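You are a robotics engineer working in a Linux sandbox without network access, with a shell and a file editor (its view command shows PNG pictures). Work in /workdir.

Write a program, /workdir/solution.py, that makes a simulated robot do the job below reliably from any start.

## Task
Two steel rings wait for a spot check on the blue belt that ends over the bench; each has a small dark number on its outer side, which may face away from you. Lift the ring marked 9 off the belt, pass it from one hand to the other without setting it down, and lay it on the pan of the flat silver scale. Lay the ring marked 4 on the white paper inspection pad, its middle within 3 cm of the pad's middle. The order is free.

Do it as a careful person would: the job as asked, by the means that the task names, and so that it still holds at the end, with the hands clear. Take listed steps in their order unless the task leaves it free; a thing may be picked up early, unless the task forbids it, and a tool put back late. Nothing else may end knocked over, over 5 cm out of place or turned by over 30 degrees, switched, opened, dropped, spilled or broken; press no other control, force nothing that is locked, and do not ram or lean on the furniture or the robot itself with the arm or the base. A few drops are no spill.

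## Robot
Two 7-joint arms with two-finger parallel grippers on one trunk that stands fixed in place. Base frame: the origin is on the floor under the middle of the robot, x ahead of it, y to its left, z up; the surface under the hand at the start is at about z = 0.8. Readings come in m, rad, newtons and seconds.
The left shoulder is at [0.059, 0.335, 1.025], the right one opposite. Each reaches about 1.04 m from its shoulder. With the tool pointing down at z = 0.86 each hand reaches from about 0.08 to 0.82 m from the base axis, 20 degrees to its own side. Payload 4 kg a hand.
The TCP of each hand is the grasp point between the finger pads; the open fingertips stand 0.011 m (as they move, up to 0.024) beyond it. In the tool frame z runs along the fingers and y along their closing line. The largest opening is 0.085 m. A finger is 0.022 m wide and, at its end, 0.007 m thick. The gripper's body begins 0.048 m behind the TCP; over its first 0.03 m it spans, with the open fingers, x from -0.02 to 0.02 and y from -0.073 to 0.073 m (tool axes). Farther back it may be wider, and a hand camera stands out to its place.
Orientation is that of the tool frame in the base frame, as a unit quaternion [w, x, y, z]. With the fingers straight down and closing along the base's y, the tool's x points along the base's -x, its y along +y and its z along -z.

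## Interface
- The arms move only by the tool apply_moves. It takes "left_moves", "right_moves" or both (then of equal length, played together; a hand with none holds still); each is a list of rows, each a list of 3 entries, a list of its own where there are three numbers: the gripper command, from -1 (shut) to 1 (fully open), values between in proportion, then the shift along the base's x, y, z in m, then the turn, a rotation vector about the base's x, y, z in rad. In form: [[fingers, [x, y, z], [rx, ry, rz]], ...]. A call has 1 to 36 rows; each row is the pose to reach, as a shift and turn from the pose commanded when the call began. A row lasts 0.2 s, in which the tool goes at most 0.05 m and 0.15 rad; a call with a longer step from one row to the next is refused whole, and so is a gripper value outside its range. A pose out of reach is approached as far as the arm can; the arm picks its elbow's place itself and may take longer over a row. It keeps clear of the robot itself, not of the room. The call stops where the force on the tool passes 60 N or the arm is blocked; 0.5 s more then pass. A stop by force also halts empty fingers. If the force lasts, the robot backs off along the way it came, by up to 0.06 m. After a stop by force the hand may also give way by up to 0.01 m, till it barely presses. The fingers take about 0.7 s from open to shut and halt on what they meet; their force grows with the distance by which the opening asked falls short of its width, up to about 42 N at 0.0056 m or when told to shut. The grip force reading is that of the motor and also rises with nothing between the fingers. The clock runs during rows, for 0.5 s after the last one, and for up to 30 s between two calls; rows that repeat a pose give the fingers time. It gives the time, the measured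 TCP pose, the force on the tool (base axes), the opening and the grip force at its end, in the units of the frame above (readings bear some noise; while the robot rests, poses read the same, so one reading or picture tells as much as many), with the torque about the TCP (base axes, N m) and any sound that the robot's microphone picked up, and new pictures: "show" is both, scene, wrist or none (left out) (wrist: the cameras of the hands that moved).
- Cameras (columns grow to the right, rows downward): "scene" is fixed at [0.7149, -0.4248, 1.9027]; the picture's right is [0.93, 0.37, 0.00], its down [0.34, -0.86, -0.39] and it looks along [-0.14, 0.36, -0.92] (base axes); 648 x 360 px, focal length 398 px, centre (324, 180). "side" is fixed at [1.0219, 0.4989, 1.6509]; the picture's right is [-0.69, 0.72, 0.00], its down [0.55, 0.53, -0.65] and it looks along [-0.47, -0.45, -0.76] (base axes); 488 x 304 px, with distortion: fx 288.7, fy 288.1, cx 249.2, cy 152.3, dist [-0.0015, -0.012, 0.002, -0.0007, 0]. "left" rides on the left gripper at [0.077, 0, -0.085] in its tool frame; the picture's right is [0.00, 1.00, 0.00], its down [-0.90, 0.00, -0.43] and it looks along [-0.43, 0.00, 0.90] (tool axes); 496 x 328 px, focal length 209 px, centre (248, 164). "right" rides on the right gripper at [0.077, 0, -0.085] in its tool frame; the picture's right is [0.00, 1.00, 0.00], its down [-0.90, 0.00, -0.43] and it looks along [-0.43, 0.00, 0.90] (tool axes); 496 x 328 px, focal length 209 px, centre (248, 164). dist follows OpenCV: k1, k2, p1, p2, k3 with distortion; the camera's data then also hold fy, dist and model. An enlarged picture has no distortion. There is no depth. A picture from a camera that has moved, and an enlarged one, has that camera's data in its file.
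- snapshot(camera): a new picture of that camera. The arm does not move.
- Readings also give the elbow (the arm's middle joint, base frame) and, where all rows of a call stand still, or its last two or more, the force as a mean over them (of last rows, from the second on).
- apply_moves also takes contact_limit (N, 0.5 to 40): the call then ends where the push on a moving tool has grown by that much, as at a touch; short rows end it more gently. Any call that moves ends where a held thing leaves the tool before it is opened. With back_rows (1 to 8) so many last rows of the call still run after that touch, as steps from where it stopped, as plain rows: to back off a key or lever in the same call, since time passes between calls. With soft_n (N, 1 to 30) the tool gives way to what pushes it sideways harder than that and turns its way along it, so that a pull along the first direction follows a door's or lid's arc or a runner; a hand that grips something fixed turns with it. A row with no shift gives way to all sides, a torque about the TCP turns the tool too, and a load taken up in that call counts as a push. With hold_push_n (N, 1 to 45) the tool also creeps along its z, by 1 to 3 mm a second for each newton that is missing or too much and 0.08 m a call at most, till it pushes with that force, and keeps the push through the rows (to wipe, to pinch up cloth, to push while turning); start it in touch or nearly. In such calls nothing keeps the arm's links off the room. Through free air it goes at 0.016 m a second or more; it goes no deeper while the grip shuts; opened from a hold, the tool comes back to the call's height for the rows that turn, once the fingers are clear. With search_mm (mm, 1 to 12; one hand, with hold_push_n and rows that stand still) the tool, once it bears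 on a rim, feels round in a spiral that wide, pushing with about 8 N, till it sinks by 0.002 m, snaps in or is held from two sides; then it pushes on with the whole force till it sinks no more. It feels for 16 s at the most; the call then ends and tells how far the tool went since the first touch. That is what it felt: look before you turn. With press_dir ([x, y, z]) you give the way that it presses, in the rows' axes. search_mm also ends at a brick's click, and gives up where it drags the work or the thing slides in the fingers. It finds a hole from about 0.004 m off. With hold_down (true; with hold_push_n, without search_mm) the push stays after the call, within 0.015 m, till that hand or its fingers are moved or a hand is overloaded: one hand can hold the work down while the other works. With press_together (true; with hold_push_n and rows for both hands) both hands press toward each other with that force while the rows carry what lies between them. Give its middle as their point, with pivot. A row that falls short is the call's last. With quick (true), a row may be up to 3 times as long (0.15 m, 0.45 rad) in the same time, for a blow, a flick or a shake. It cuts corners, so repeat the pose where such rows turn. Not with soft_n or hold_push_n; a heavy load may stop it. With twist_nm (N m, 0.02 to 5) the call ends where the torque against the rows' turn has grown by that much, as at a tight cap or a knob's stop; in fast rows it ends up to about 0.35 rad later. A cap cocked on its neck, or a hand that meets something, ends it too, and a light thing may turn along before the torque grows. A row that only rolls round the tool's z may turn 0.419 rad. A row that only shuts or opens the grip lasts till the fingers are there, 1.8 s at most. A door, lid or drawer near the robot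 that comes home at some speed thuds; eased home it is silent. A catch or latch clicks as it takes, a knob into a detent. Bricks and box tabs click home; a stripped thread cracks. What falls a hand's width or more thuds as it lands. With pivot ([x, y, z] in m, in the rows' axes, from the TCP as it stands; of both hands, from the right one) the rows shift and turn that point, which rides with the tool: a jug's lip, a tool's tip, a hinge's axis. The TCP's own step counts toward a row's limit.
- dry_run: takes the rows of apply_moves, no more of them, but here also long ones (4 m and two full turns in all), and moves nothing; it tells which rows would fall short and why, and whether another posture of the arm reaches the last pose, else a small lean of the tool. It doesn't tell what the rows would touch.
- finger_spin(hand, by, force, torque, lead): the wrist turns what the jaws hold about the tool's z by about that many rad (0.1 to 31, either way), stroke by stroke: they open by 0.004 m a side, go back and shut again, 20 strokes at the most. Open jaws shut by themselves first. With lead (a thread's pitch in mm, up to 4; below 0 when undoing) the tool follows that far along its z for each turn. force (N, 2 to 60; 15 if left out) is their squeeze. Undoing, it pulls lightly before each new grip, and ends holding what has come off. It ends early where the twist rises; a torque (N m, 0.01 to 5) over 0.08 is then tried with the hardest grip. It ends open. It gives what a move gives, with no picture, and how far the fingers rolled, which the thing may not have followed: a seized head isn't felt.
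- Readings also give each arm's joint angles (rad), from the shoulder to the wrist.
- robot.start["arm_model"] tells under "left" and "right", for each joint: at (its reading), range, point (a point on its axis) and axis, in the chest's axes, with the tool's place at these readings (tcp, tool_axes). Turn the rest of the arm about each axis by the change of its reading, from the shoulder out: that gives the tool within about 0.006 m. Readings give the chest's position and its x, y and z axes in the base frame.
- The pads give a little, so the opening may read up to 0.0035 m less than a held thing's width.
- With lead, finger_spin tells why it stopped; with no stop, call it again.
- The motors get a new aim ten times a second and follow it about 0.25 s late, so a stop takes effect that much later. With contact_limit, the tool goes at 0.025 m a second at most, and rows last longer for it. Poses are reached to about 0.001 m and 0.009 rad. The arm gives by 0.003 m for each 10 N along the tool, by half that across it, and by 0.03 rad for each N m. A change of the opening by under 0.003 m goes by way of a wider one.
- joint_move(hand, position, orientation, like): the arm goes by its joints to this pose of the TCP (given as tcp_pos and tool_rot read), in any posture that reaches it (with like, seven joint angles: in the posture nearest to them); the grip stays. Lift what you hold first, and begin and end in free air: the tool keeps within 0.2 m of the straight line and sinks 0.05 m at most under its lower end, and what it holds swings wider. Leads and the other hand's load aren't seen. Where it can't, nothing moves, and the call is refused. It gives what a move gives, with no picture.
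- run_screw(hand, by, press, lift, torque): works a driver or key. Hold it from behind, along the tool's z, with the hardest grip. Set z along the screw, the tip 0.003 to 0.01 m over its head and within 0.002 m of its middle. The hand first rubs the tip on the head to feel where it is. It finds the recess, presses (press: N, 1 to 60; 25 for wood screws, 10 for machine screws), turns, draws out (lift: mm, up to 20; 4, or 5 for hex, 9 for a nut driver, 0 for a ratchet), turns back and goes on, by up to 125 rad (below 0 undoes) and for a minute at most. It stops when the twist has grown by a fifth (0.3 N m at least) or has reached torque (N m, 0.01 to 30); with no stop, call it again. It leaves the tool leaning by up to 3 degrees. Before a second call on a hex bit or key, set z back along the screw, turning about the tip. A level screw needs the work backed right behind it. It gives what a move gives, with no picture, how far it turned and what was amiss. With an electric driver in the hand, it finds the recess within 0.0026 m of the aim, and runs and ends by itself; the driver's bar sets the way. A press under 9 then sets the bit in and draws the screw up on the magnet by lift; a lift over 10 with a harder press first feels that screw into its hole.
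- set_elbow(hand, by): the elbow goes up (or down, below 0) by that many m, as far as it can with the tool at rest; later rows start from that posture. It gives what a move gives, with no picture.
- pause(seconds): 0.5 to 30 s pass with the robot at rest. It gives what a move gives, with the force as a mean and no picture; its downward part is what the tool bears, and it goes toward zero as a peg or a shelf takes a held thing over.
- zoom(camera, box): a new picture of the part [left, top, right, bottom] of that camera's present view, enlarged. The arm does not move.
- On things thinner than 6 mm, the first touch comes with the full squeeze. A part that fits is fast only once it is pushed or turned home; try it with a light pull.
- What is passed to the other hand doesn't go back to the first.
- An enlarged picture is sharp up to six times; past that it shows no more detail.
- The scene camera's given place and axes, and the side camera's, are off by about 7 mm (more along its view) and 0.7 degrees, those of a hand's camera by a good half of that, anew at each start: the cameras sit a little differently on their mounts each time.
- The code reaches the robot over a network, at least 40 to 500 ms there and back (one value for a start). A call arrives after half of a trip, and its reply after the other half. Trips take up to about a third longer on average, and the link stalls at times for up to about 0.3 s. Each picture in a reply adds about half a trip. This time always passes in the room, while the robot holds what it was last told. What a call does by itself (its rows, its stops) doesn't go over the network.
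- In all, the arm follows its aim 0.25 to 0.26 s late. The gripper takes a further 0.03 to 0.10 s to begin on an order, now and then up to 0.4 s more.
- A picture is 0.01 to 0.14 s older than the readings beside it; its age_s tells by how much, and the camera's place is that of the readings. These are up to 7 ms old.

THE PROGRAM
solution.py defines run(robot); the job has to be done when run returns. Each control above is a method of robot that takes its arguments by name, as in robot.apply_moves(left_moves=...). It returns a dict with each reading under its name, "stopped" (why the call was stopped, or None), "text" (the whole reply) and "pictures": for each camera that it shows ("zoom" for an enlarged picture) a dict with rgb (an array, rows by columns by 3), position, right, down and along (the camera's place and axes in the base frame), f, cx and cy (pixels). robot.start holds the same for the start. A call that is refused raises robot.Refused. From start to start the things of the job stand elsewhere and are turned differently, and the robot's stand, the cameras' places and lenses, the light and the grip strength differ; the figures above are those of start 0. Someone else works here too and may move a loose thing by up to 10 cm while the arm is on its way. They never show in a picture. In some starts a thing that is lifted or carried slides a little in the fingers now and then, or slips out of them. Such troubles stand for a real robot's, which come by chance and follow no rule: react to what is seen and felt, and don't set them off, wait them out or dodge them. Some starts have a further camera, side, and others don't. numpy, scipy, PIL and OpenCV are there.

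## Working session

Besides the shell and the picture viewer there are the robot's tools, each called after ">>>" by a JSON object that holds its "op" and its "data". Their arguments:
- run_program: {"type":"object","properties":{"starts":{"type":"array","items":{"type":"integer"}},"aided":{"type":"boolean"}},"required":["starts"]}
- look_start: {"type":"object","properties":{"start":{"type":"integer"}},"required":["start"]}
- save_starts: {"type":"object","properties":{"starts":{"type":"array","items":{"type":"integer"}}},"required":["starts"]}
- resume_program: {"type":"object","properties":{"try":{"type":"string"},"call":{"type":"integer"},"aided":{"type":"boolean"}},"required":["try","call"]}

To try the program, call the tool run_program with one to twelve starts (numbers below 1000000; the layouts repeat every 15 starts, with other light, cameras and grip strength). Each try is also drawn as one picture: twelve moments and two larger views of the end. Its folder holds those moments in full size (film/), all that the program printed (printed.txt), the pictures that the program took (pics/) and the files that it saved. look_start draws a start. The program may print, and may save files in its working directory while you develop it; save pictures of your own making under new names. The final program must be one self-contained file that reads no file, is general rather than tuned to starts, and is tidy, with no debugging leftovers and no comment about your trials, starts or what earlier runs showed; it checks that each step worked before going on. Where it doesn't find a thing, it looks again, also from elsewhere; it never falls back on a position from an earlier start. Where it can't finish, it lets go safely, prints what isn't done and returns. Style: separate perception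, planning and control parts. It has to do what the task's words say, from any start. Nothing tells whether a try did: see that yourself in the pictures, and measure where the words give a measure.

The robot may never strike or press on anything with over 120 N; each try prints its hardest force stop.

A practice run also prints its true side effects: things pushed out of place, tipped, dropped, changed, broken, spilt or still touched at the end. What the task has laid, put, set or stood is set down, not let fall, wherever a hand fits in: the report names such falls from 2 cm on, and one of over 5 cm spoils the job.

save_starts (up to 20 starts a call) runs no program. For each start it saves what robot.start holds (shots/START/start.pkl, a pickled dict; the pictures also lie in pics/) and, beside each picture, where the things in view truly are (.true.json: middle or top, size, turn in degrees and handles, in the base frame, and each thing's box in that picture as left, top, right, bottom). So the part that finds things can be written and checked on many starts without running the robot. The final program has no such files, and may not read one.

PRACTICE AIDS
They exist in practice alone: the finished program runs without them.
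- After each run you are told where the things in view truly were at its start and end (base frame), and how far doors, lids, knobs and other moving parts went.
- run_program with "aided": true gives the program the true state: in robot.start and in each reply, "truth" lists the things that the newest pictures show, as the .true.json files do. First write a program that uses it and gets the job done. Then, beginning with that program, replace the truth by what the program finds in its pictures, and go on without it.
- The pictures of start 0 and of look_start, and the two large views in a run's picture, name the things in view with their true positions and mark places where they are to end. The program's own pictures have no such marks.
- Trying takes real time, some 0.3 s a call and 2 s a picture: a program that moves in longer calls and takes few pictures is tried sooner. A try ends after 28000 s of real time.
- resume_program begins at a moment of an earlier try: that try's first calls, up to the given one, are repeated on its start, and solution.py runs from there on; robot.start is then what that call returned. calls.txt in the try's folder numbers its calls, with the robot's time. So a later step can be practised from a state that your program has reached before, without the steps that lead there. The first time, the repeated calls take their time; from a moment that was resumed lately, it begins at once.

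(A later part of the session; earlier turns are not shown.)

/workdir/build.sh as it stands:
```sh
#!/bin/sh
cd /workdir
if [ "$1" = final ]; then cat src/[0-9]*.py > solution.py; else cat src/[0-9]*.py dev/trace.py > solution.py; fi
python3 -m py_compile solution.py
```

>>> {"op": "run_program", "data": {"starts": [3,5,11,7], "aided": true}}

```text
start 3: the program ran to its end; ended at 219 s after 135 calls; force stops 0; side effects: none; picture: runs/038_start3/film.png
truly, at the start (base frame, m): steel ring middle [0.834, 0.277, 0.893], turned 87.0 degrees; bench scale pan top [0.408, -0.32, 0.818], turned -90.0 degrees; steel ring middle [0.608, 0.289, 0.893], turned -14.0 degrees; inspection pad middle [0.493, 0.014, 0.804], turned -74.0 degrees; height gauge lever middle [0.648, -0.193, 0.938], turned to -0.0 degrees (shut 0.0, open 60.0); bench scale middle [0.39, -0.32, 0.809], turned -90.0 degrees; gauge platen middle [0.65, -0.15, 0.838], slid to -0.0 (shut 0.0, open 0.055); height gauge middle [0.67, -0.15, 0.905], turned -90.0 degrees; bench scale tare button middle [0.304, -0.375, 0.819], slid to -0.0 (shut 0.0, open 0.002); rubber stamp middle [0.67, -0.295, 0.839], turned -90.0 degrees; height gauge zero button middle [0.735, -0.105, 0.839], slid to -0.0 (shut 0.0, open 0.004); gauge start button middle [0.775, -0.295, 0.864], slid to -0.0 (shut 0.0, open 0.004); tool drawer middle [0.403, -0.33, 0.687], slid to 0.0 (shut 0.0, open 0.36)
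truly, at the end (base frame, m): steel ring middle [0.406, -0.323, 0.831], turned 26.0 degrees; bench scale pan top [0.408, -0.32, 0.818], turned -90.0 degrees; steel ring middle [0.496, 0.015, 0.822], turned -95.0 degrees; inspection pad middle [0.493, 0.013, 0.804], turned -74.0 degrees; bench scale middle [0.39, -0.32, 0.809], turned -90.0 degrees; bench scale tare button middle [0.304, -0.375, 0.819], slid to -0.0 (shut 0.0, open 0.002); height gauge lever middle [0.648, -0.193, 0.938], turned to -0.0 degrees (shut 0.0, open 60.0); rubber stamp middle [0.67, -0.295, 0.839], turned -90.0 degrees; nail brush middle [0.7, -0.41, 0.817], turned -88.0 degrees; air valve middle [0.592, -0.65, 0.86], turned to 0.0 degrees (shut 0.0, open 90.0); gauge platen middle [0.65, -0.15, 0.838], slid to -0.0 (shut 0.0, open 0.055); height gauge middle [0.67, -0.15, 0.905], turned -90.0 degrees; sponge middle [0.675, -0.535, 0.816]; mastering button middle [0.775, -0.35, 0.864], slid to -0.0 (shut 0.0, open 0.004)
truly, parts that move: height gauge lever turns from 0 (shut) to 60 (open) degrees: -0 at the start, -0 to -0 on the way, -0 at the end; gauge platen slides from 0 (shut) to 55 (open) mm: -0 at the start, -0 to -0 on the way, -0 at the end; bench scale tare button slides from 0 (shut) to 2 (open) mm: -0 at the start, -0 to -0 on the way, -0 at the end; height gauge zero button slides from 0 (shut) to 4 (open) mm: -0 at the start, -0 to -0 on the way, -0 at the end; gauge start button slides from 0 (shut) to 4 (open) mm: -0 at the start, -0 to -0 on the way, -0 at the end; tool drawer slides from 0 (shut) to 360 (open) mm: 0 at the start, 0 to 0 on the way, 0 at the end; air valve turns from 0 (shut) to 90 (open) degrees: 0 at the start, 0 to 0 on the way, 0 at the end; mastering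 button slides from 0 (shut) to 4 (open) mm: -0 at the start, -0 to -0 on the way, -0 at the end
EXP drop:9:l:belt:-0.02:-0.15:0.02:-60
Ring 4: it slipped out of the left hand.
Ring 9: forced drop.
Ring 9 was passed from hand to hand and laid on the scale.
Ring 4 was laid on the inspection pad.

start 5: the program ran to its end; ended at 167 s after 100 calls; force stops 0; side effects: none; picture: runs/038_start5/film.png
truly, at the start (base frame, m): steel ring middle [0.927, 0.31, 0.893], turned -47.0 degrees; bench scale pan top [0.408, -0.32, 0.818], turned -90.0 degrees; steel ring middle [0.813, 0.263, 0.893], turned -92.0 degrees; inspection pad middle [0.379, -0.035, 0.804], turned -178.0 degrees; height gauge lever middle [0.648, -0.193, 0.938], turned to -0.0 degrees (shut 0.0, open 60.0); gauge platen middle [0.65, -0.15, 0.838], slid to -0.0 (shut 0.0, open 0.055); height gauge middle [0.67, -0.15, 0.905], turned -90.0 degrees; bench scale middle [0.39, -0.32, 0.809], turned -90.0 degrees; height gauge zero button middle [0.735, -0.105, 0.839], slid to -0.0 (shut 0.0, open 0.004); rubber stamp middle [0.67, -0.295, 0.839], turned -90.0 degrees; bench scale tare button middle [0.304, -0.375, 0.819], slid to -0.0 (shut 0.0, open 0.002)
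truly, at the end (base frame, m): steel ring middle [0.407, -0.318, 0.831], turned -136.0 degrees; bench scale pan top [0.408, -0.32, 0.818], turned -90.0 degrees; steel ring middle [0.377, -0.035, 0.822], turned -130.0 degrees; inspection pad middle [0.379, -0.035, 0.804], turned -178.0 degrees; bench scale middle [0.39, -0.32, 0.809], turned -90.0 degrees; bench scale tare button middle [0.304, -0.375, 0.819], slid to -0.0 (shut 0.0, open 0.002); height gauge lever middle [0.648, -0.193, 0.938], turned to -0.0 degrees (shut 0.0, open 60.0); rubber stamp middle [0.67, -0.295, 0.839], turned -90.0 degrees; nail brush middle [0.7, -0.41, 0.817], turned -88.0 degrees; air valve middle [0.592, -0.65, 0.86], turned to 0.0 degrees (shut 0.0, open 90.0); gauge platen middle [0.65, -0.15, 0.838], slid to -0.0 (shut 0.0, open 0.055); height gauge middle [0.67, -0.15, 0.905], turned -90.0 degrees; sponge middle [0.675, -0.535, 0.816]
truly, parts that move: height gauge lever turns from 0 (shut) to 60 (open) degrees: -0 at the start, -0 to -0 on the way, -0 at the end; gauge platen slides from 0 (shut) to 55 (open) mm: -0 at the start, -0 to -0 on the way, -0 at the end; height gauge zero button slides from 0 (shut) to 4 (open) mm: -0 at the start, -0 to -0 on the way, -0 at the end; bench scale tare button slides from 0 (shut) to 2 (open) mm: -0 at the start, -0 to -0 on the way, -0 at the end; air valve turns from 0 (shut) to 90 (open) degrees: 0 at the start, 0 to 0 on the way, 0 at the end; mastering button slides from 0 (shut) to 4 (open) mm: -0 at the start, -0 to -0 on the way, -0 at the end; ramp roller turns from 0 (shut) to 360 (open) degrees: 0 at the start, 0 to 0 on the way, 0 at the end; ramp roller turns from 0 (shut) to 360 (open) degrees: 0 at the start, 0 to 0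 on the way, 0 at the end
EXP wall:-1:40
Ring 9 was passed from hand to hand and laid on the scale.
Ring 4 was laid on the inspection pad.

start 11: the program ran to its end; ended at 155 s after 99 calls; force stops 0; side effects: none; picture: runs/038_start11/film.png
truly, at the start (base frame, m): steel ring middle [0.828, 0.277, 0.893], turned -116.0 degrees; bench scale pan top [0.408, -0.32, 0.818], turned -90.0 degrees; steel ring middle [0.557, 0.291, 0.893], turned -155.0 degrees; inspection pad middle [0.495, -0.063, 0.804], turned -78.0 degrees; height gauge lever middle [0.648, -0.193, 0.938], turned to -0.0 degrees (shut 0.0, open 60.0); bench scale middle [0.39, -0.32, 0.809], turned -90.0 degrees; gauge platen middle [0.65, -0.15, 0.838], slid to -0.0 (shut 0.0, open 0.055); height gauge middle [0.67, -0.15, 0.905], turned -90.0 degrees; bench scale tare button middle [0.304, -0.375, 0.819], slid to -0.0 (shut 0.0, open 0.002)
truly, at the end (base frame, m): steel ring middle [0.407, -0.321, 0.831], turned 134.0 degrees; bench scale pan top [0.408, -0.32, 0.818], turned -90.0 degrees; steel ring middle [0.495, -0.063, 0.822], turned 124.0 degrees; inspection pad middle [0.495, -0.063, 0.804], turned -78.0 degrees; bench scale middle [0.39, -0.32, 0.809], turned -90.0 degrees; bench scale tare button middle [0.304, -0.375, 0.819], slid to -0.0 (shut 0.0, open 0.002); height gauge lever middle [0.648, -0.193, 0.938], turned to -0.0 degrees (shut 0.0, open 60.0); rubber stamp middle [0.67, -0.295, 0.839], turned -90.0 degrees; nail brush middle [0.7, -0.41, 0.817], turned -88.0 degrees; air valve middle [0.592, -0.65, 0.86], turned to 0.0 degrees (shut 0.0, open 90.0); gauge platen middle [0.65, -0.15, 0.838], slid to -0.0 (shut 0.0, open 0.055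); height gauge middle [0.67, -0.15, 0.905], turned -90.0 degrees; sponge middle [0.675, -0.535, 0.816]
truly, parts that move: height gauge lever turns from 0 (shut) to 60 (open) degrees: -0 at the start, -0 to -0 on the way, -0 at the end; gauge platen slides from 0 (shut) to 55 (open) mm: -0 at the start, -0 to -0 on the way, -0 at the end; bench scale tare button slides from 0 (shut) to 2 (open) mm: -0 at the start, -0 to -0 on the way, -0 at the end; air valve turns from 0 (shut) to 90 (open) degrees: 0 at the start, 0 to 0 on the way, 0 at the end; mastering button slides from 0 (shut) to 4 (open) mm: -0 at the start, -0 to -0 on the way, -0 at the end; height gauge zero button slides from 0 (shut) to 4 (open) mm: -0 at the start, -0 to -0 on the way, -0 at the end; gauge start button slides from 0 (shut) to 4 (open) mm: -0 at the start, -0 to -0 on the way, -0 at the end; tool drawer slides from 0 (shut) to 360 (open) mm: 0 at the start, 0 to 0 on the way, 0 at the end
EXP wall:1:28
Ring 9 was passed from hand to hand and laid on the scale.
Ring 4 was laid on the inspection pad.

start 7: the program ran to its end; ended at 213 s after 111 calls; force stops 0; side effects: none; picture: runs/038_start7/film.png
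truly, at the start (base frame, m): steel ring middle [0.89, 0.327, 0.893], turned -27.0 degrees; bench scale pan top [0.408, -0.27, 0.818], turned -90.0 degrees; steel ring middle [0.614, 0.358, 0.893], turned 1.0 degrees; inspection pad middle [0.468, 0.114, 0.804], turned -147.0 degrees; height gauge lever middle [0.648, -0.143, 0.938], turned to -0.0 degrees (shut 0.0, open 60.0); gauge platen middle [0.65, -0.1, 0.838], slid to -0.0 (shut 0.0, open 0.055); height gauge middle [0.67, -0.1, 0.905], turned -90.0 degrees; bench scale middle [0.39, -0.27, 0.809], turned -90.0 degrees; height gauge zero button middle [0.735, -0.055, 0.839], slid to -0.0 (shut 0.0, open 0.004); rubber stamp middle [0.67, -0.245, 0.839], turned -90.0 degrees; bench scale tare button middle [0.304, -0.325, 0.819], slid to -0.0 (shut 0.0, open 0.002); gauge start button middle [0.775, -0.245, 0.864], slid to -0.0 (shut 0.0, open 0.004)
truly, at the end (base frame, m): steel ring middle [0.408, -0.27, 0.831], turned -87.0 degrees; bench scale pan top [0.408, -0.27, 0.818], turned -90.0 degrees; steel ring middle [0.469, 0.113, 0.822], turned -146.0 degrees; inspection pad middle [0.468, 0.113, 0.804], turned -147.0 degrees; bench scale tare button middle [0.304, -0.325, 0.819], slid to -0.0 (shut 0.0, open 0.002); bench scale middle [0.39, -0.27, 0.809], turned -90.0 degrees; height gauge lever middle [0.648, -0.143, 0.938], turned to -0.0 degrees (shut 0.0, open 60.0); air valve middle [0.592, -0.6, 0.86], turned to 0.0 degrees (shut 0.0, open 90.0); rubber stamp middle [0.67, -0.245, 0.839], turned -90.0 degrees; nail brush middle [0.7, -0.36, 0.817], turned -88.0 degrees; sponge middle [0.675, -0.485, 0.816]
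truly, parts that move: height gauge lever turns from 0 (shut) to 60 (open) degrees: -0 at the start, -0 to -0 on the way, -0 at the end; gauge platen slides from 0 (shut) to 55 (open) mm: -0 at the start, -0 to -0 on the way, -0 at the end; height gauge zero button slides from 0 (shut) to 4 (open) mm: -0 at the start, -0 to -0 on the way, -0 at the end; bench scale tare button slides from 0 (shut) to 2 (open) mm: -0 at the start, -0 to -0 on the way, -0 at the end; gauge start button slides from 0 (shut) to 4 (open) mm: -0 at the start, -0 to -0 on the way, -0 at the end; air valve turns from 0 (shut) to 90 (open) degrees: 0 at the start, 0 to 0 on the way, 0 at the end; belt speed dial turns from 0 (shut) to 120 (open) degrees: 60 at the start, 60 to 60 on the way, 60 at the end; reset button slides from 0 (shut) to 4 (open) mm: -0 at the start, -0 to -0 on the way, -0 at the end
EXP drop:4:l:belt:-0.03:-0.14:0.02:-60
Ring 4: forced drop.
Ring 9 was passed from hand to hand and laid on the scale.
Ring 4 was laid on the inspection pad.
```

```bash
cd /workdir && ./build.sh final && echo "leftovers: $(grep -cE 'open\(|trace|pickle|truth|EXP' solution.py)" && awk 'length>120' solution.py | wc -l && cp solution.py backup/final_v5.py && rm -rf backup/v5 && cp -r src backup/v5 && md5sum solution.py && (python3 -m pyflakes solution.py 2>/dev/null || true) && sed -n 1,420p src/5_plan.py
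```

```text
leftovers: 0
0
11e12c712fc196cdc61b33e2def525d9  solution.py


# ---------------------------------------------------------------- planning

def steps_between(start, poses, stride, swing):
    """Poses that lead through the given ones in steps of at most that length and angle."""
    steps = []
    for goal in poses:
        shift, rotation = start.way_to(goal)
        count = int(max(1, np.ceil(np.linalg.norm(shift) / stride), np.ceil(np.linalg.norm(rotation) / swing)))
        steps += [Pose(start.p + shift * k / count, turn(rotation * k / count) @ start.R)
                  for k in range(1, count + 1)]
        start = goal
    return steps


class ArmModel:
    """Kinematics of one arm, to foresee joint limits and a sinking elbow."""
    NEUTRAL = np.array([0.0, 0.6, 0.0, 1.6, 0.0, 0.5, 0.0])
    LIMIT_MARGIN = 0.15
    MOST_ROLL = 2.0
    MOST_LEAN_BACK = 0.1
    LIFTING_REACH = 0.89

    def __init__(self, start, side):
        model = start["arm_model"][side]
        chest = Pose(np.array(start["chest position"]), np.array(start["chest axes"]).T)
        self.reference = np.array(model["at"])
        self.low, self.high = np.array(model["range"]).T
        self.points = chest.outward(model["point"])
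        self.axes = np.array(model["axis"]) @ chest.R.T
        self.tool = chest.times(Pose(np.array(model["tcp"]), np.array(model["tool_axes"]).T))

    def _forward(self, joints):
        """The tool's pose, and a point and the direction of each joint's axis."""
        turns = Rotation.from_rotvec(self.axes * (joints - self.reference)[:, None]).as_matrix()
        link, points, axes = Pose(np.zeros(3), np.eye(3)), [], []
        for point, axis, rotation in zip(self.points, self.axes, turns):
            points.append(link.outward(point))
            axes.append(link.R @ axis)
            link = link.times(Pose(point - rotation @ point, rotation))
        return link.times(self.tool), np.array(points), np.array(axes)

    def _step(self, joints, goal, easing):
        """One least-squares step toward the goal; easing raises the elbow and centres the joints."""
        tool, points, axes = self._forward(joints)
        shift, rotation = tool.way_to(goal)
        error = np.r_[shift, 0.3 * rotation]
        jacobian = np.vstack([np.cross(axes, tool.p - points).T, 0.3 * axes.T])
        inverse = jacobian.T @ np.linalg.inv(jacobian @ jacobian.T + 1e-4 * np.eye(6))
        wish = -0.3 * ((2 * joints - self.low - self.high) / (self.high - self.low)) ** 7
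        wish[:3] += 1.5 * np.cross(axes[:3], points[3] - points[:3])[:, 2]
        change = inverse @ error + easing * (wish - inverse @ (jacobian @ wish))
        return np.clip(joints + change / max(1.0, np.abs(change).max() / 0.3), self.low, self.high)

    def _leeway(self, joints):
        return np.minimum(joints - self.low, self.high - joints)

    def _sound(self, joints, goal, margins=LIMIT_MARGIN):
        tool, points, _ = self._forward(joints)
        shift, rotation = tool.way_to(goal)
        return (np.linalg.norm(shift) < 0.003 and np.linalg.norm(rotation) < 0.02
                and np.all(self._leeway(joints) > margins)
                and np.abs(joints[[0, 2]]).max() < self.MOST_ROLL and joints[1] > -self.MOST_LEAN_BACK
                and points[3, 2] > points[1, 2] + 0.02)

    def elbow_height(self, joints):
        return self._forward(joints)[1][3, 2]

    def overreach(self, place):
        """How far a place lies beyond the distance at which the arm still lifts a ring."""
        return max(0.0, level_distance(place, self.points[0]) - self.LIFTING_REACH)

    def within_reach(self, goal):
        wrist = goal.backed(np.linalg.norm(self.tool.p - self.points[5])).p
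        return 0.265 < np.linalg.norm(wrist - self.points[1]) < 0.735

    def posture(self, goal):
        """Joint angles for the pose with the elbow up, or None."""
        joints = self.NEUTRAL
        for easing in [0.4] * 40 + [0.0] * 6:
            joints = self._step(joints, goal, easing)
        return joints if self._sound(joints, goal) else None

    def follow(self, joints, poses):
        """Joint angles after straight moves through the poses, or None where they do not get there."""
        joints = np.array(joints)
        margins = np.clip(self._leeway(joints) - 0.03, 0.02, self.LIMIT_MARGIN)
        for goal in steps_between(self._forward(joints)[0], poses, 0.03, 0.12):
            for easing in (0.0, 0.0, 0.0):
                joints = self._step(joints, goal, easing)
            if not self._sound(joints, goal, margins):
                return None
        return joints


def tip_reach(opening):
    """How far the fingertips stand beyond the TCP."""
    return 0.024 - 0.013 * (opening / FULL_OPENING) ** 2.2


def box_points(x, y, z, spacing=0.005):
    lines = [np.linspace(low, high, int((high - low) / spacing) + 2) for low, high in (x, y, z)]
    return np.stack(np.meshgrid(*lines), -1).reshape(-1, 3)


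@functools.cache
def hand_points(opening):
    """Points that fill fingers, linkage, palm, wrist and cameras, in the tool's frame."""
    tip, inner = tip_reach(opening), opening / 2
    finger = [box_points((-0.011, 0.011), (inner, inner + 0.008), (tip - 0.02, tip)),
              box_points((-0.011, 0.011), (inner, inner + 0.013), (tip - 0.04, tip - 0.02))]
    for y, z in np.linspace((inner + 0.03, tip - 0.043), (0.072, -0.068 - 0.24 * opening), 10):
        finger.append(box_points((-0.0175, 0.0175), (y - 0.02, y), (z - 0.002, z + 0.002)))
    finger = np.vstack(finger)
    wrist = [0.04 * bearing(np.arange(0.0, 360.0, 10.0)) - depth * UP for depth in np.arange(0.095, 0.3, 0.008)]
    return np.vstack([finger, finger * [1, -1, 1], *wrist,
                      box_points((-0.02, 0.02), (-0.02, 0.02), (-0.066, -0.048)),
                      box_points((-0.03, 0.03), (-0.042, 0.042), (-0.095, -0.066)),
                      box_points((-0.06, -0.03), (-0.021, 0.021), (-0.115, -0.076)),
                      box_points((0.066, 0.102), (-0.015, 0.015), (-0.114, -0.079)),
                      box_points((0.038, 0.076), (-0.046, 0.046), (-0.166, -0.14))])


RING_POINTS = np.vstack([radius * bearing(np.arange(0.0, 360.0, 6.0)) + height * UP for radius in (0.031, 0.039)
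                         for height in np.linspace(-RING_HEIGHT / 2, RING_HEIGHT / 2, 6)])


# A grip is the tool's pose in the frame of a ring's middle, for a hand that heads along that frame's x.

def fingertip_drop(opening, tilt):
    """How far the lowest corner of the fingers is under the TCP."""
    return tip_reach(opening) * np.cos(np.radians(tilt)) + FINGER_HALF_WIDTH * np.sin(np.radians(tilt))


def span_grip(tilt, gap=0.004):
    """The grip across the outer diameter, with the fingers that gap over the ring's underside."""
    height = gap + fingertip_drop(2 * RING_RADIUS, tilt) - RING_HEIGHT / 2
    return Pose(np.array([-0.005 * np.sin(np.radians(tilt)), 0.0, height]), tool_axes(0, tilt))


def wall_grip(tilt, side):
    """The grip that pinches the wall on the left (side 1) or the right (side -1) of the heading."""
    height = 0.005 + fingertip_drop(PINCH_WIDTH, tilt) - RING_HEIGHT / 2
    return Pose(np.array([-0.012 * np.sin(np.radians(tilt)), 0.033 * side, height]), tool_axes(0, tilt))


def opening_for(grip):
    """How far the fingers are open before and after this grip."""
    return WALL_OPENING if abs(grip.p[1]) > RING_RADIUS / 2 else FULL_OPENING


def centred(grip):
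    return Pose(grip.p * [1, 0, 1], grip.R)


def grips_for(ring):
    """Grips for a lying ring, best first. A flat hand leaves room for the other one to take over."""
    spans, pinches = ((53, 57), (40, 34, 28, 15)) if ring.to_pass else ((25, 35, 15, 45, 53, 57), (28, 15))
    return ([span_grip(tilt) for tilt in spans] + [wall_grip(tilt, side) for tilt in pinches for side in (-1, 1)]
            + [span_grip(tilt, 0.011) for tilt in (*spans, 25, 5)])


def grip_between(ring, tool):
    """The grip that a tool has on a ring."""
    grip = ring.inverse().times(tool)
    return level_frame(np.zeros(3), -tool_heading(grip)).times(grip)


def tool_for(ring, heading, grip):
    return Pose(ring.p, ring.R @ yawed(heading)).times(grip)


def approach(cell, ring, heading, grip):
    """Tool poses for taking a lying ring: to look at it with the hand wide open, to begin the descent, and to close."""
    over = ring.backed(-HOVER)
    look = tool_for(over, heading, centred(grip))
    if opening_for(grip) != FULL_OPENING:
        look = look.raised(cell.lift_needed(look, hand_points(FULL_OPENING)))
    return [look, tool_for(over, heading, grip), tool_for(ring, heading, grip)]


def flat_approach(place, arm):
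    """The pose of the flat hand over a ring on the belt in which the arm reaches farthest, and the way ahead."""
    heading, lying = heading_of(place - arm.points[0]), level_frame([*place[:2], BELT_Z + RING_HEIGHT / 2])
    return tool_for(lying, heading, span_grip(75, 0.019)).raised(HOVER), bearing(heading)


def hand_with_ring(grip):
    """Points of a hand and the ring that it holds in this grip, in the tool's frame."""
    return np.vstack([hand_points(opening_for(grip)), grip.inward(RING_POINTS)])


def headings_near(heading, most, step=10):
    """Headings within that many degrees of one, the nearest first."""
    return [heading + sign * offset for offset in range(0, most + 1, step) for sign in (-1, 1)][1:]


@dataclass(eq=False)
class Ring:
    pose: Pose
    number: int = 0
    held: bool = False
    lost: bool = False
    passed: bool = False

    @property
    def slab(self):
        return SCALE if self.number == 9 else PAD

    @property
    def to_pass(self):
        return self.number == 9 and not self.passed


class Cell:
    """Where things stand, and how high the bench is built up at each place."""
    # Range in x, range in y (both in the belt's frame) and height over the bench.
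    FURNITURE = [((-0.01, 2.0), (-0.07, 0.07), 0.08),       # belt
                 ((-0.022, -0.006), (-0.072, 0.072), 0.096),  # end stop
                 ((0.014, 0.044), (0.066, 0.085), 0.105),   # light barrier
                 ((0.014, 0.044), (-0.078, -0.068), 0.105),
                 ((0.07, 2.0), (-0.25, -0.085), 0.095),     # chain conveyors, and what stands left of them
                 ((0.05, 2.0), (0.155, 1.0), 0.12),
                 ((0.06, 0.24), (-0.51, -0.37), 0.05),      # height gauge
                 ((0.1, 0.26), (-0.53, -0.36), 0.22),
                 ((0.1, 2.0), (-1.5, -0.36), 0.15)]         # control panel and small things
    HIGHEST = BENCH_Z + 0.22
    FRONT_EDGE = -0.29

    def __init__(self):
        self.belt = None
        self.tops = {}
        self.rings = []

    def support(self, points, spread=0.0):
        """Height of furniture and slabs, each widened by the spread, under the points."""
        if self.belt is None:
            return np.full(len(points), self.HIGHEST)
        boxes = [(self.belt, *box) for box in self.FURNITURE]
        boxes += [(top, (-slab.length / 2, slab.length / 2), (-slab.width / 2, slab.width / 2), slab.height)
                  for slab, top in self.tops.items()]
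        heights = np.zeros(len(points))
        for frame, (x0, x1), (y0, y1), height in boxes:
            x, y, _ = frame.inward(points).T
            inside = (x > x0 - spread) & (x < x1 + spread) & (y > y0 - spread) & (y < y1 + spread)
            heights = np.maximum(heights, height * inside)
        return BENCH_Z + heights

    def clearance(self, points, spread, but=None):
        """The least height of the points over anything, one ring excepted."""
        heights = self.support(points, spread)
        for ring in self.rings:
            if not ring.held and ring is not but:
                over = np.linalg.norm((points - ring.pose.p)[:, :2], axis=1) < RING_RADIUS + spread
                heights[over] = np.maximum(heights[over], ring.pose.outward(RING_POINTS)[:, 2].max())
        return float((points[:, 2] - heights).min())

    def lift_needed(self, tool, body):
        """By how much a body at this pose has to rise to pass safely over what is under it."""
        return max(0.0, 0.022 - self.clearance(tool.outward(body), 0.018))

    def cramped(self, tool, body):
        """Whether a body at this pose is close beside something that stands higher."""
        return self.clearance(tool.outward(body), 0.015) < 0.005

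    def route(self, start, goals, body):
        """Poses from the start through the goals, arching over whatever stands between them."""
        route = []
        for goal in goals:
            steps = [start] + steps_between(start, [goal], 0.025, 0.1)
            lifts = [self.lift_needed(step, body) for step in steps]
            lifts = np.minimum(np.maximum.accumulate(lifts), np.maximum.accumulate(lifts[::-1])[::-1])
            route += [step.raised(lift) for step, lift in zip(steps, ndimage.maximum_filter1d(lifts, 3))] + [goal]
            start = goal
        return route

    def on_belt(self, place):
        x, y, z = self.belt.inward(place)
        return x > 0 and abs(y) < BELT_WIDTH / 2 + 0.01 and z > 0

    def over_open_bench(self, place):
        """Whether a ring that fell from there would land on flat ground, clear of the edge and the other ring."""
        return (self.belt.inward(place)[0] > self.FRONT_EDGE + 0.1
                and self.support(place + RING_POINTS[::6]).max() <= BENCH_Z + SCALE.height
                and all(ring.held or level_distance(place, ring.pose.p) > 2.4 * RING_RADIUS for ring in self.rings))

    def way_round(self, start, goal):
        """Places to pass through so that a carried ring does not cross over the other one."""
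        way = (goal - start) * [1, 1, 0]
        for lying in (ring.pose.p for ring in self.rings if not ring.held):
            share = (lying - start) @ way / max(way @ way, 1e-6)
            nearest = start + share * (goal - start)
            if 0 < share < 1 and level_distance(nearest, lying) < 2.4 * RING_RADIUS:
                aside = 2.8 * RING_RADIUS * np.cross(UP, way) / np.linalg.norm(way)
                sides = [np.r_[(lying + sign * aside)[:2], nearest[2]] for sign in (1, -1)]
                return sorted(filter(self.over_open_bench, sides), key=lambda side: level_distance(side, nearest))[:1]
        return []

    def seat(self, slab):
        """Where the middle of a ring belongs on the slab."""
        ahead = PAN_OFFSET if slab is SCALE else 0.0
        return level_frame(self.tops[slab].outward([ahead, 0.0, RING_HEIGHT / 2]))

    def seats(self, slab):
        """That place and, where something tall stands close by, places a little farther from it."""
        middle = self.seat(slab)
        around = plane_grid(middle, 0.13, 0.005).reshape(-1, 3)
        ways = middle.p - around[self.support(around) > BENCH_Z + 0.04]
        if len(ways) == 0:
            return [middle]
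        away = bearing(heading_of(ways[np.linalg.norm(ways, axis=1).argmin()]))
        return [middle.shifted(distance * away) for distance in (0.0, 0.008, 0.016)]

    def free_seats(self):
        """Places for a ring's middle on the bare bench between the two arms."""
        places = [np.array([self.belt.p[0] + x, y, BENCH_Z + RING_HEIGHT / 2]) for x, y in itertools.product(
            (-0.11, -0.14, -0.07, -0.18, -0.03), (0.08, 0.05, 0.11, 0.02, 0.14, -0.01, -0.04, 0.18))]
        return [level_frame(place) for place in places
                if self.over_open_bench(place) and self.clearance(place + RING_POINTS, 0.015) > -0.001]


def hands_apart(tool_a, opening_a, tool_b, opening_b):
    """The least distance between two hands."""
    tree = cKDTree(tool_a.outward(hand_points(opening_a)))
    return float(tree.query(tool_b.outward(hand_points(opening_b)), distance_upper_bound=0.03)[0].min())


def taking_grip(grip):
    """Heading, from the giving hand's, and grip for the hand that takes a ring over; None if there is no room."""
    side = 1 if grip.p[1] > RING_RADIUS / 2 else -1
    for room, heading, tilt in itertools.product((0.008, 0.005), (130, 140, 120, 150, 160, 180), (28, 35, 42)):
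        tool = tool_for(level_frame(np.zeros(3)), heading, wall_grip(tilt, side))
        if all(hands_apart(giver, opening_for(grip), taker, opening) > room for giver, taker, opening in (
                (grip, tool, WALL_OPENING), (grip, tool, PINCH_WIDTH), (grip, tool.backed(0.02), WALL_OPENING),
                (grip, tool.backed(0.05), WALL_OPENING), (grip.backed(0.02), tool, PINCH_WIDTH))):
            return heading, wall_grip(tilt, side)
    return None


# Each of the following yields, best first, pairs of a choice and the tool poses that it asks the arm to reach.
# A camera is a hand camera's view in the tool's frame, without what the hand and its load hide.

def pick_options(cell, ring, grip, headings, room):
    """Headings at which the open hand fits round a lying ring in this grip, with that much room at its sides."""
    for heading in headings:
        tool = tool_for(ring.pose, heading, grip)
        if cell.clearance(tool.outward(hand_points(opening_for(grip))), room, but=ring) > 0.001:
            yield heading, approach(cell, ring.pose, heading, grip)


def laying_options(cell, seat, grip, headings, but=None):
    """Headings at which a ring in this grip can be laid at the seat."""
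    body = hand_with_ring(grip)
    for room, heading in itertools.product((0.015, 0.004), headings):
        tool = tool_for(seat, heading, grip)
        if cell.clearance(tool.outward(body), room, but) > -0.002:
            yield heading, [tool.raised(HOVER), tool]


def belt_exits(cell, place, grip, heading):
    """Ways along the belt's middle and over its end, so that the held ring stays over flat ground."""
    start = cell.belt.inward(place)[0]
    # Stations on the way: place along the belt, height over it, and the share of the hand's turn made there.
    halfways = [[(0.14, 0.05, 0.3)] if start > 0.17 else []]
    halfways += [[(min(start, 0.14), height, share)] for height in (0.05, 0.08) for share in (0.5, 0.8)]
    for halfway, last in itertools.product(halfways, (np.clip(heading, -70, 70), np.copysign(70, heading), -70)):
        poses = [tool_for(level_frame(cell.belt.outward([x, 0, height])), share * last, grip)
                 for x, height, share in halfway + [(-0.07, 0.05, 1.0)]]
        yield poses, poses


def outlooks(cell, camera, grip, slab, heading):
    """Places for a held ring from which the camera sees most of the slab past it."""
    outline = slab.outline(0.01)[0]
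    outline = cell.tops[slab].outward(np.column_stack([outline.real, outline.imag, np.zeros(len(outline))]))
    rated = []
    for height, back, azimuth in itertools.product((0.06, 0.1), (0.11, 0.14), headings_near(heading, 120, 20)):
        place = cell.seat(slab).raised(height).shifted(-back * bearing(azimuth))
        tool = tool_for(place, heading, grip)
        if cell.over_open_bench(place.p) and not cell.cramped(tool, hand_with_ring(grip)):
            rated.append((min(camera.shows(tool.inward(outline)).mean(), 0.8) - 2 * height - back, place))
    for _, place in sorted(rated, key=lambda item: -item[0]):
        yield place, [tool_for(place, heading, grip)]


def passing_options(cell, grip, headings, taker):
    """Places and headings for holding a ring out such that the arm of this model can take it over."""
    taking = taking_grip(grip)
    for heading, seat in itertools.product(headings, cell.free_seats() if taking else []):
        place = seat.raised(PASSING_HEIGHT)
        tool = tool_for(place, heading, grip)
        if (cell.clearance(tool.outward(hand_with_ring(grip)), 0.02) > 0.01
                and taker.within_reach(tool_for(place, heading + taking[0], taking[1]))):
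            yield (place, heading), [tool]


def overhead_views(cell, camera, place, height, headings):
    """Poses of the empty hand in which its camera looks at a place from that height."""
    for heading, tilt in itertools.product(headings, (30, 45, 15)):
        axes = tool_axes(heading, tilt)
        sight = axes @ camera.pose.R[:, 2]
        tool = Pose(place + sight * height / sight[2] - axes @ camera.pose.p, axes)
        if cell.clearance(tool.outward(hand_points(FULL_OPENING)), 0.02) > 0.025:
            yield tool, [tool]


def side_views(cell, camera, place, azimuth):
    """Poses of the empty hand in which its camera sees a whole ring from that side."""
    for (out, up), heading, tilt in itertools.product(((0.21, 0.22), (0.15, 0.19), (0.11, 0.19)),
                                                      (0, -25, 25, -50, 50, -75), (45, 35, 55, 20, 5)):
        axes = tool_axes(heading, tilt)
        tool = Pose(place + out * bearing(azimuth) + up * UP - axes @ camera.pose.p, axes)
        if (camera.shows(tool.inward(place + 1.15 * RING_POINTS[::7])).all()
                and cell.clearance(tool.outward(hand_points(FULL_OPENING)), 0.03) > 0.04):
            yield tool, [tool]
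```

```bash
cd /workdir && cat src/3_digits.py src/4_things.py
```

```text
# Pen strokes of upright digits of height 1, as (right, down), in two handwritings each.
DIGITS = [
    (4, [[(0.04, 0), (-0.24, 0.67), (0.23, 0.65)], [(0.09, 0.28), (0.08, 1)]]),
    (4, [[(0.1, 1), (0.1, 0), (-0.28, 0.66), (0.25, 0.66)]]),
    (9, [[(0.1, 0.42), (-0.09, 0.44), (-0.18, 0.33), (-0.21, 0.18), (-0.11, 0.06), (-0.02, 0.01), (0.14, 0.08),
          (0.19, 0.16), (0.12, 0.46), (0.08, 0.58), (-0.06, 0.78), (-0.23, 1)]]),
    (9, [[(0.2, 0.36), (0, 0.48), (-0.16, 0.42), (-0.22, 0.24), (-0.14, 0.06), (0, 0), (0.14, 0.05),
          (0.21, 0.2), (0.18, 0.7), (0.08, 1)]]),
]
WALL_SPACING = 0.0004


@functools.cache
def digit_templates():
    templates, fine = [], 4
    for (digit, strokes), height, slant, width in itertools.product(
            DIGITS, (0.013, 0.015, 0.017, 0.019), (-0.15, 0.0, 0.15, 0.3, 0.45, 0.6), (1.0, 1.25)):
        canvas = np.zeros((56 * fine, 46 * fine), np.uint8)
        for stroke in strokes:
            right, down = (np.array(stroke) - (0, 0.5)).T
            points = np.column_stack([width * right - slant * down, down]) * height / WALL_SPACING + (23, 28)
            cv2.polylines(canvas, [np.round(points * fine).astype(np.int32)], False, 255, 3 * fine)
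        template = cv2.resize(canvas, (46, 56), interpolation=cv2.INTER_AREA).astype(np.float32)
        templates.append((digit, cv2.GaussianBlur(template, (0, 0), 1.0)))
    return templates


def wall_ink(view, ring):
    """How much darker than its surroundings the ring's outer wall is, unrolled as far as it faces the camera."""
    eye = ring.inward(view.pose.p)
    half = np.degrees(np.arccos(min(1.0, RING_RADIUS / np.hypot(*eye[:2])))) - 15
    if half < 25:
        return None
    angles = heading_of(eye) + np.arange(-half, half, np.degrees(WALL_SPACING / RING_RADIUS))
    heights = RING_HEIGHT / 2 - np.arange(0.002, RING_HEIGHT - 0.002, WALL_SPACING)
    points = ring.outward(RING_RADIUS * bearing(angles) + heights[:, None, None] * UP)
    grey = cv2.GaussianBlur(log_grey(view.colours(points)), (0, 0), 0.9)
    ground = cv2.morphologyEx(grey, cv2.MORPH_CLOSE, cv2.getStructuringElement(cv2.MORPH_ELLIPSE, (11, 11)))
    return np.clip(ground - grey - 0.02, 0, 0.35) * view.shows(points)


def read_digit(view, ring):
    """How well a 4 and a 9 match the likeliest mark on the ring's wall, as {digit: correlation}."""
    ink = wall_ink(view, ring)
    if ink is None:
        return {4: 0.0, 9: 0.0}
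    ink = np.pad(ink, ((7, 7), (10, 10))).astype(np.float32)
    grain = np.random.default_rng(0).normal(0, 0.006, ink.shape).astype(np.float32)
    along = {4: 0.0, 9: 0.0}
    for digit, template in digit_templates():
        along[digit] = np.maximum(along[digit], cv2.matchTemplate(ink + grain, template, cv2.TM_CCOEFF_NORMED).max(0))
    best = np.maximum(along[4], along[9]).argmax()
    return {digit: float(scores[max(0, best - 12):best + 13].max()) for digit, scores in along.items()}


def digit_evidence(scores):
    """Above zero for a 9 and below for a 4; a clear reading weighs 1 or more, a bare wall nothing."""
    quality = np.clip((max(scores.values()) - 0.6) / 0.2, 0, 1)
    return float(quality * np.clip((scores[9] - scores[4]) / 0.15, -1.5, 1.5))


def find_belt(view):
    """The frame in the middle of the nearest blue belt's end, x pointing up the belt; or None."""
    spacing = 0.003
    points = plane_grid(level_frame([0.7, 0.0, BELT_Z]), (0.45, 0.75), spacing)
    red, green, blue = np.moveaxis(view.colours(points, spacing), -1, 0)
    mask = ((blue - (red + green) / 2 > 0.35 * blue + 8) & view.shows(points)).astype(np.uint8)
    mask = cv2.morphologyEx(mask, cv2.MORPH_CLOSE, np.ones((1, int(2.2 * RING_RADIUS / spacing) | 1)))
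    count, labels = cv2.connectedComponents(cv2.morphologyEx(mask, cv2.MORPH_OPEN, np.ones((5, 5))))
    belts = []
    for patch in (points[labels == k] for k in range(1, count)):
        corners = cv2.boxPoints(cv2.minAreaRect(patch[:, :2].astype(np.float32)))
        side = max(np.diff(corners, axis=0), key=np.linalg.norm)
        frame = level_frame([0, 0, BELT_Z], heading_of(side * np.sign(side[0])))
        low, high = np.percentile(frame.inward(patch), [0.2, 99.8], axis=0)
        if high[0] - low[0] > 0.25 and abs(high[1] - low[1] - BELT_WIDTH) < 0.025:
            belts.append(Pose(frame.outward([low[0], (low[1] + high[1]) / 2, 0]), frame.R))
    return min(belts, key=lambda belt: belt.p[0], default=None)


@dataclass(frozen=True)
class Slab:
    """A flat, oblong thing on the bench on which a ring is to lie."""
    name: str
    length: float
    width: float
    height: float
    corner: float
    white: bool

    def outline(self, spacing):
        """Points along its straight edges and the inward normals there, as complex numbers."""
        points, normals = [], []
        for normal, out, along in ((1, self.length, self.width), (1j, self.width, self.length)):
            edge = normal * (out / 2 + 1j * np.arange(self.corner - along / 2, along / 2 - self.corner, spacing))
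            points += [edge, -edge]
            normals += [np.full(len(edge), -normal), np.full(len(edge), normal)]
        return np.concatenate(points), np.concatenate(normals)


PAD = Slab("inspection pad", 0.148, 0.105, 0.009, 0.004, white=True)
SCALE = Slab("scale", 0.22, 0.17, 0.018, 0.02, white=False)
PAN_OFFSET = 0.018
DISPLAY_OFFSET = 0.086


def match_outline(view, slab, near, reach, headings, spacing):
    """The pose of the slab's top that fits best, the share of its outline that is in view, and that fits."""
    margin = int(np.hypot(slab.length, slab.width) / 2 / spacing) + 2
    points = plane_grid(level_frame([*near[:2], BENCH_Z + slab.height]), np.add(reach, margin * spacing), spacing)
    shown = view.shows(points).astype(np.float32)
    order = 1 if slab.white else 2
    field = edge_field(log_grey(view.colours(points, spacing)), 1.0, 0.012) ** order * shown
    outline, normals = slab.outline(spacing)
    inner, best = np.s_[margin:-margin, margin:-margin], (-1.0,)
    for heading in headings:
        spin = np.exp(1j * np.radians(heading))
        cells = np.round(outline * spin / spacing)
        kernel = np.zeros((2 * margin + 1,) * 2, complex)
        kernel[cells.imag.astype(int) + margin, cells.real.astype(int) + margin] = (normals * spin) ** order
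        kernel /= np.abs(kernel).sum()
        fitting, in_view = correlate(field, kernel)[inner], correlate(shown, np.abs(kernel))[inner]
        scores = fitting - 0.4 * in_view
        peak = np.unravel_index(scores.argmax(), scores.shape)
        if scores[peak] > best[0]:
            best = scores[peak], level_frame(points[inner][peak], heading), float(in_view[peak]), float(fitting[peak])
    return best[1:]


def display_greenness(view, top):
    """How much greener than its surroundings the scale is where its display lies if it stands like this."""
    def greenness(offset):
        points = plane_grid(top.shifted(-offset * top.R[:, 0]), (0.008, 0.026), 0.002)
        red, green, blue = np.log(view.colours(points)[view.shows(points)] + 12).T
        return np.median(green - (red + blue) / 2) if len(red) > 20 else np.nan
    return np.nan_to_num(greenness(DISPLAY_OFFSET) - greenness(DISPLAY_OFFSET - 0.026))


def find_slab(view, slab, near, reach):
    """The pose of the slab's top within reach of a place, or None.

    Where the scale's display is seen, x points away from it; else x stays closest to that of the place.
    """
    top, _, _ = match_outline(view, slab, near.p, reach, range(0, 180, 4), 0.003)
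    headings = heading_of(top.R[:, 0]) + np.arange(-4, 5)
    top, in_view, fitting = match_outline(view, slab, top.p, 0.009, headings, 0.0015)
    if slab.white:
        return top if fitting > max(0.42, 0.82 * in_view) else None
    ways = [top, Pose(top.p, top.R @ yawed(180))]
    greenest = max(ways, key=lambda way: display_greenness(view, way))
    if fitting > max(0.45, 0.6 * in_view) and display_greenness(view, greenest) > 0.03:
        return greenest
    return max(ways, key=lambda way: way.R[:, 0] @ near.R[:, 0]) if fitting > max(0.48, 0.85 * in_view) else None


def slab_has_left(view, slab, top):
    """Whether the part of the slab's outline that should be in view is missing."""
    _, in_view, fitting = match_outline(view, slab, top.p, 0.006, heading_of(top.R[:, 0]) + np.arange(-3, 4), 0.0015)
    return in_view > 0.08 and fitting < 0.7 * in_view
```

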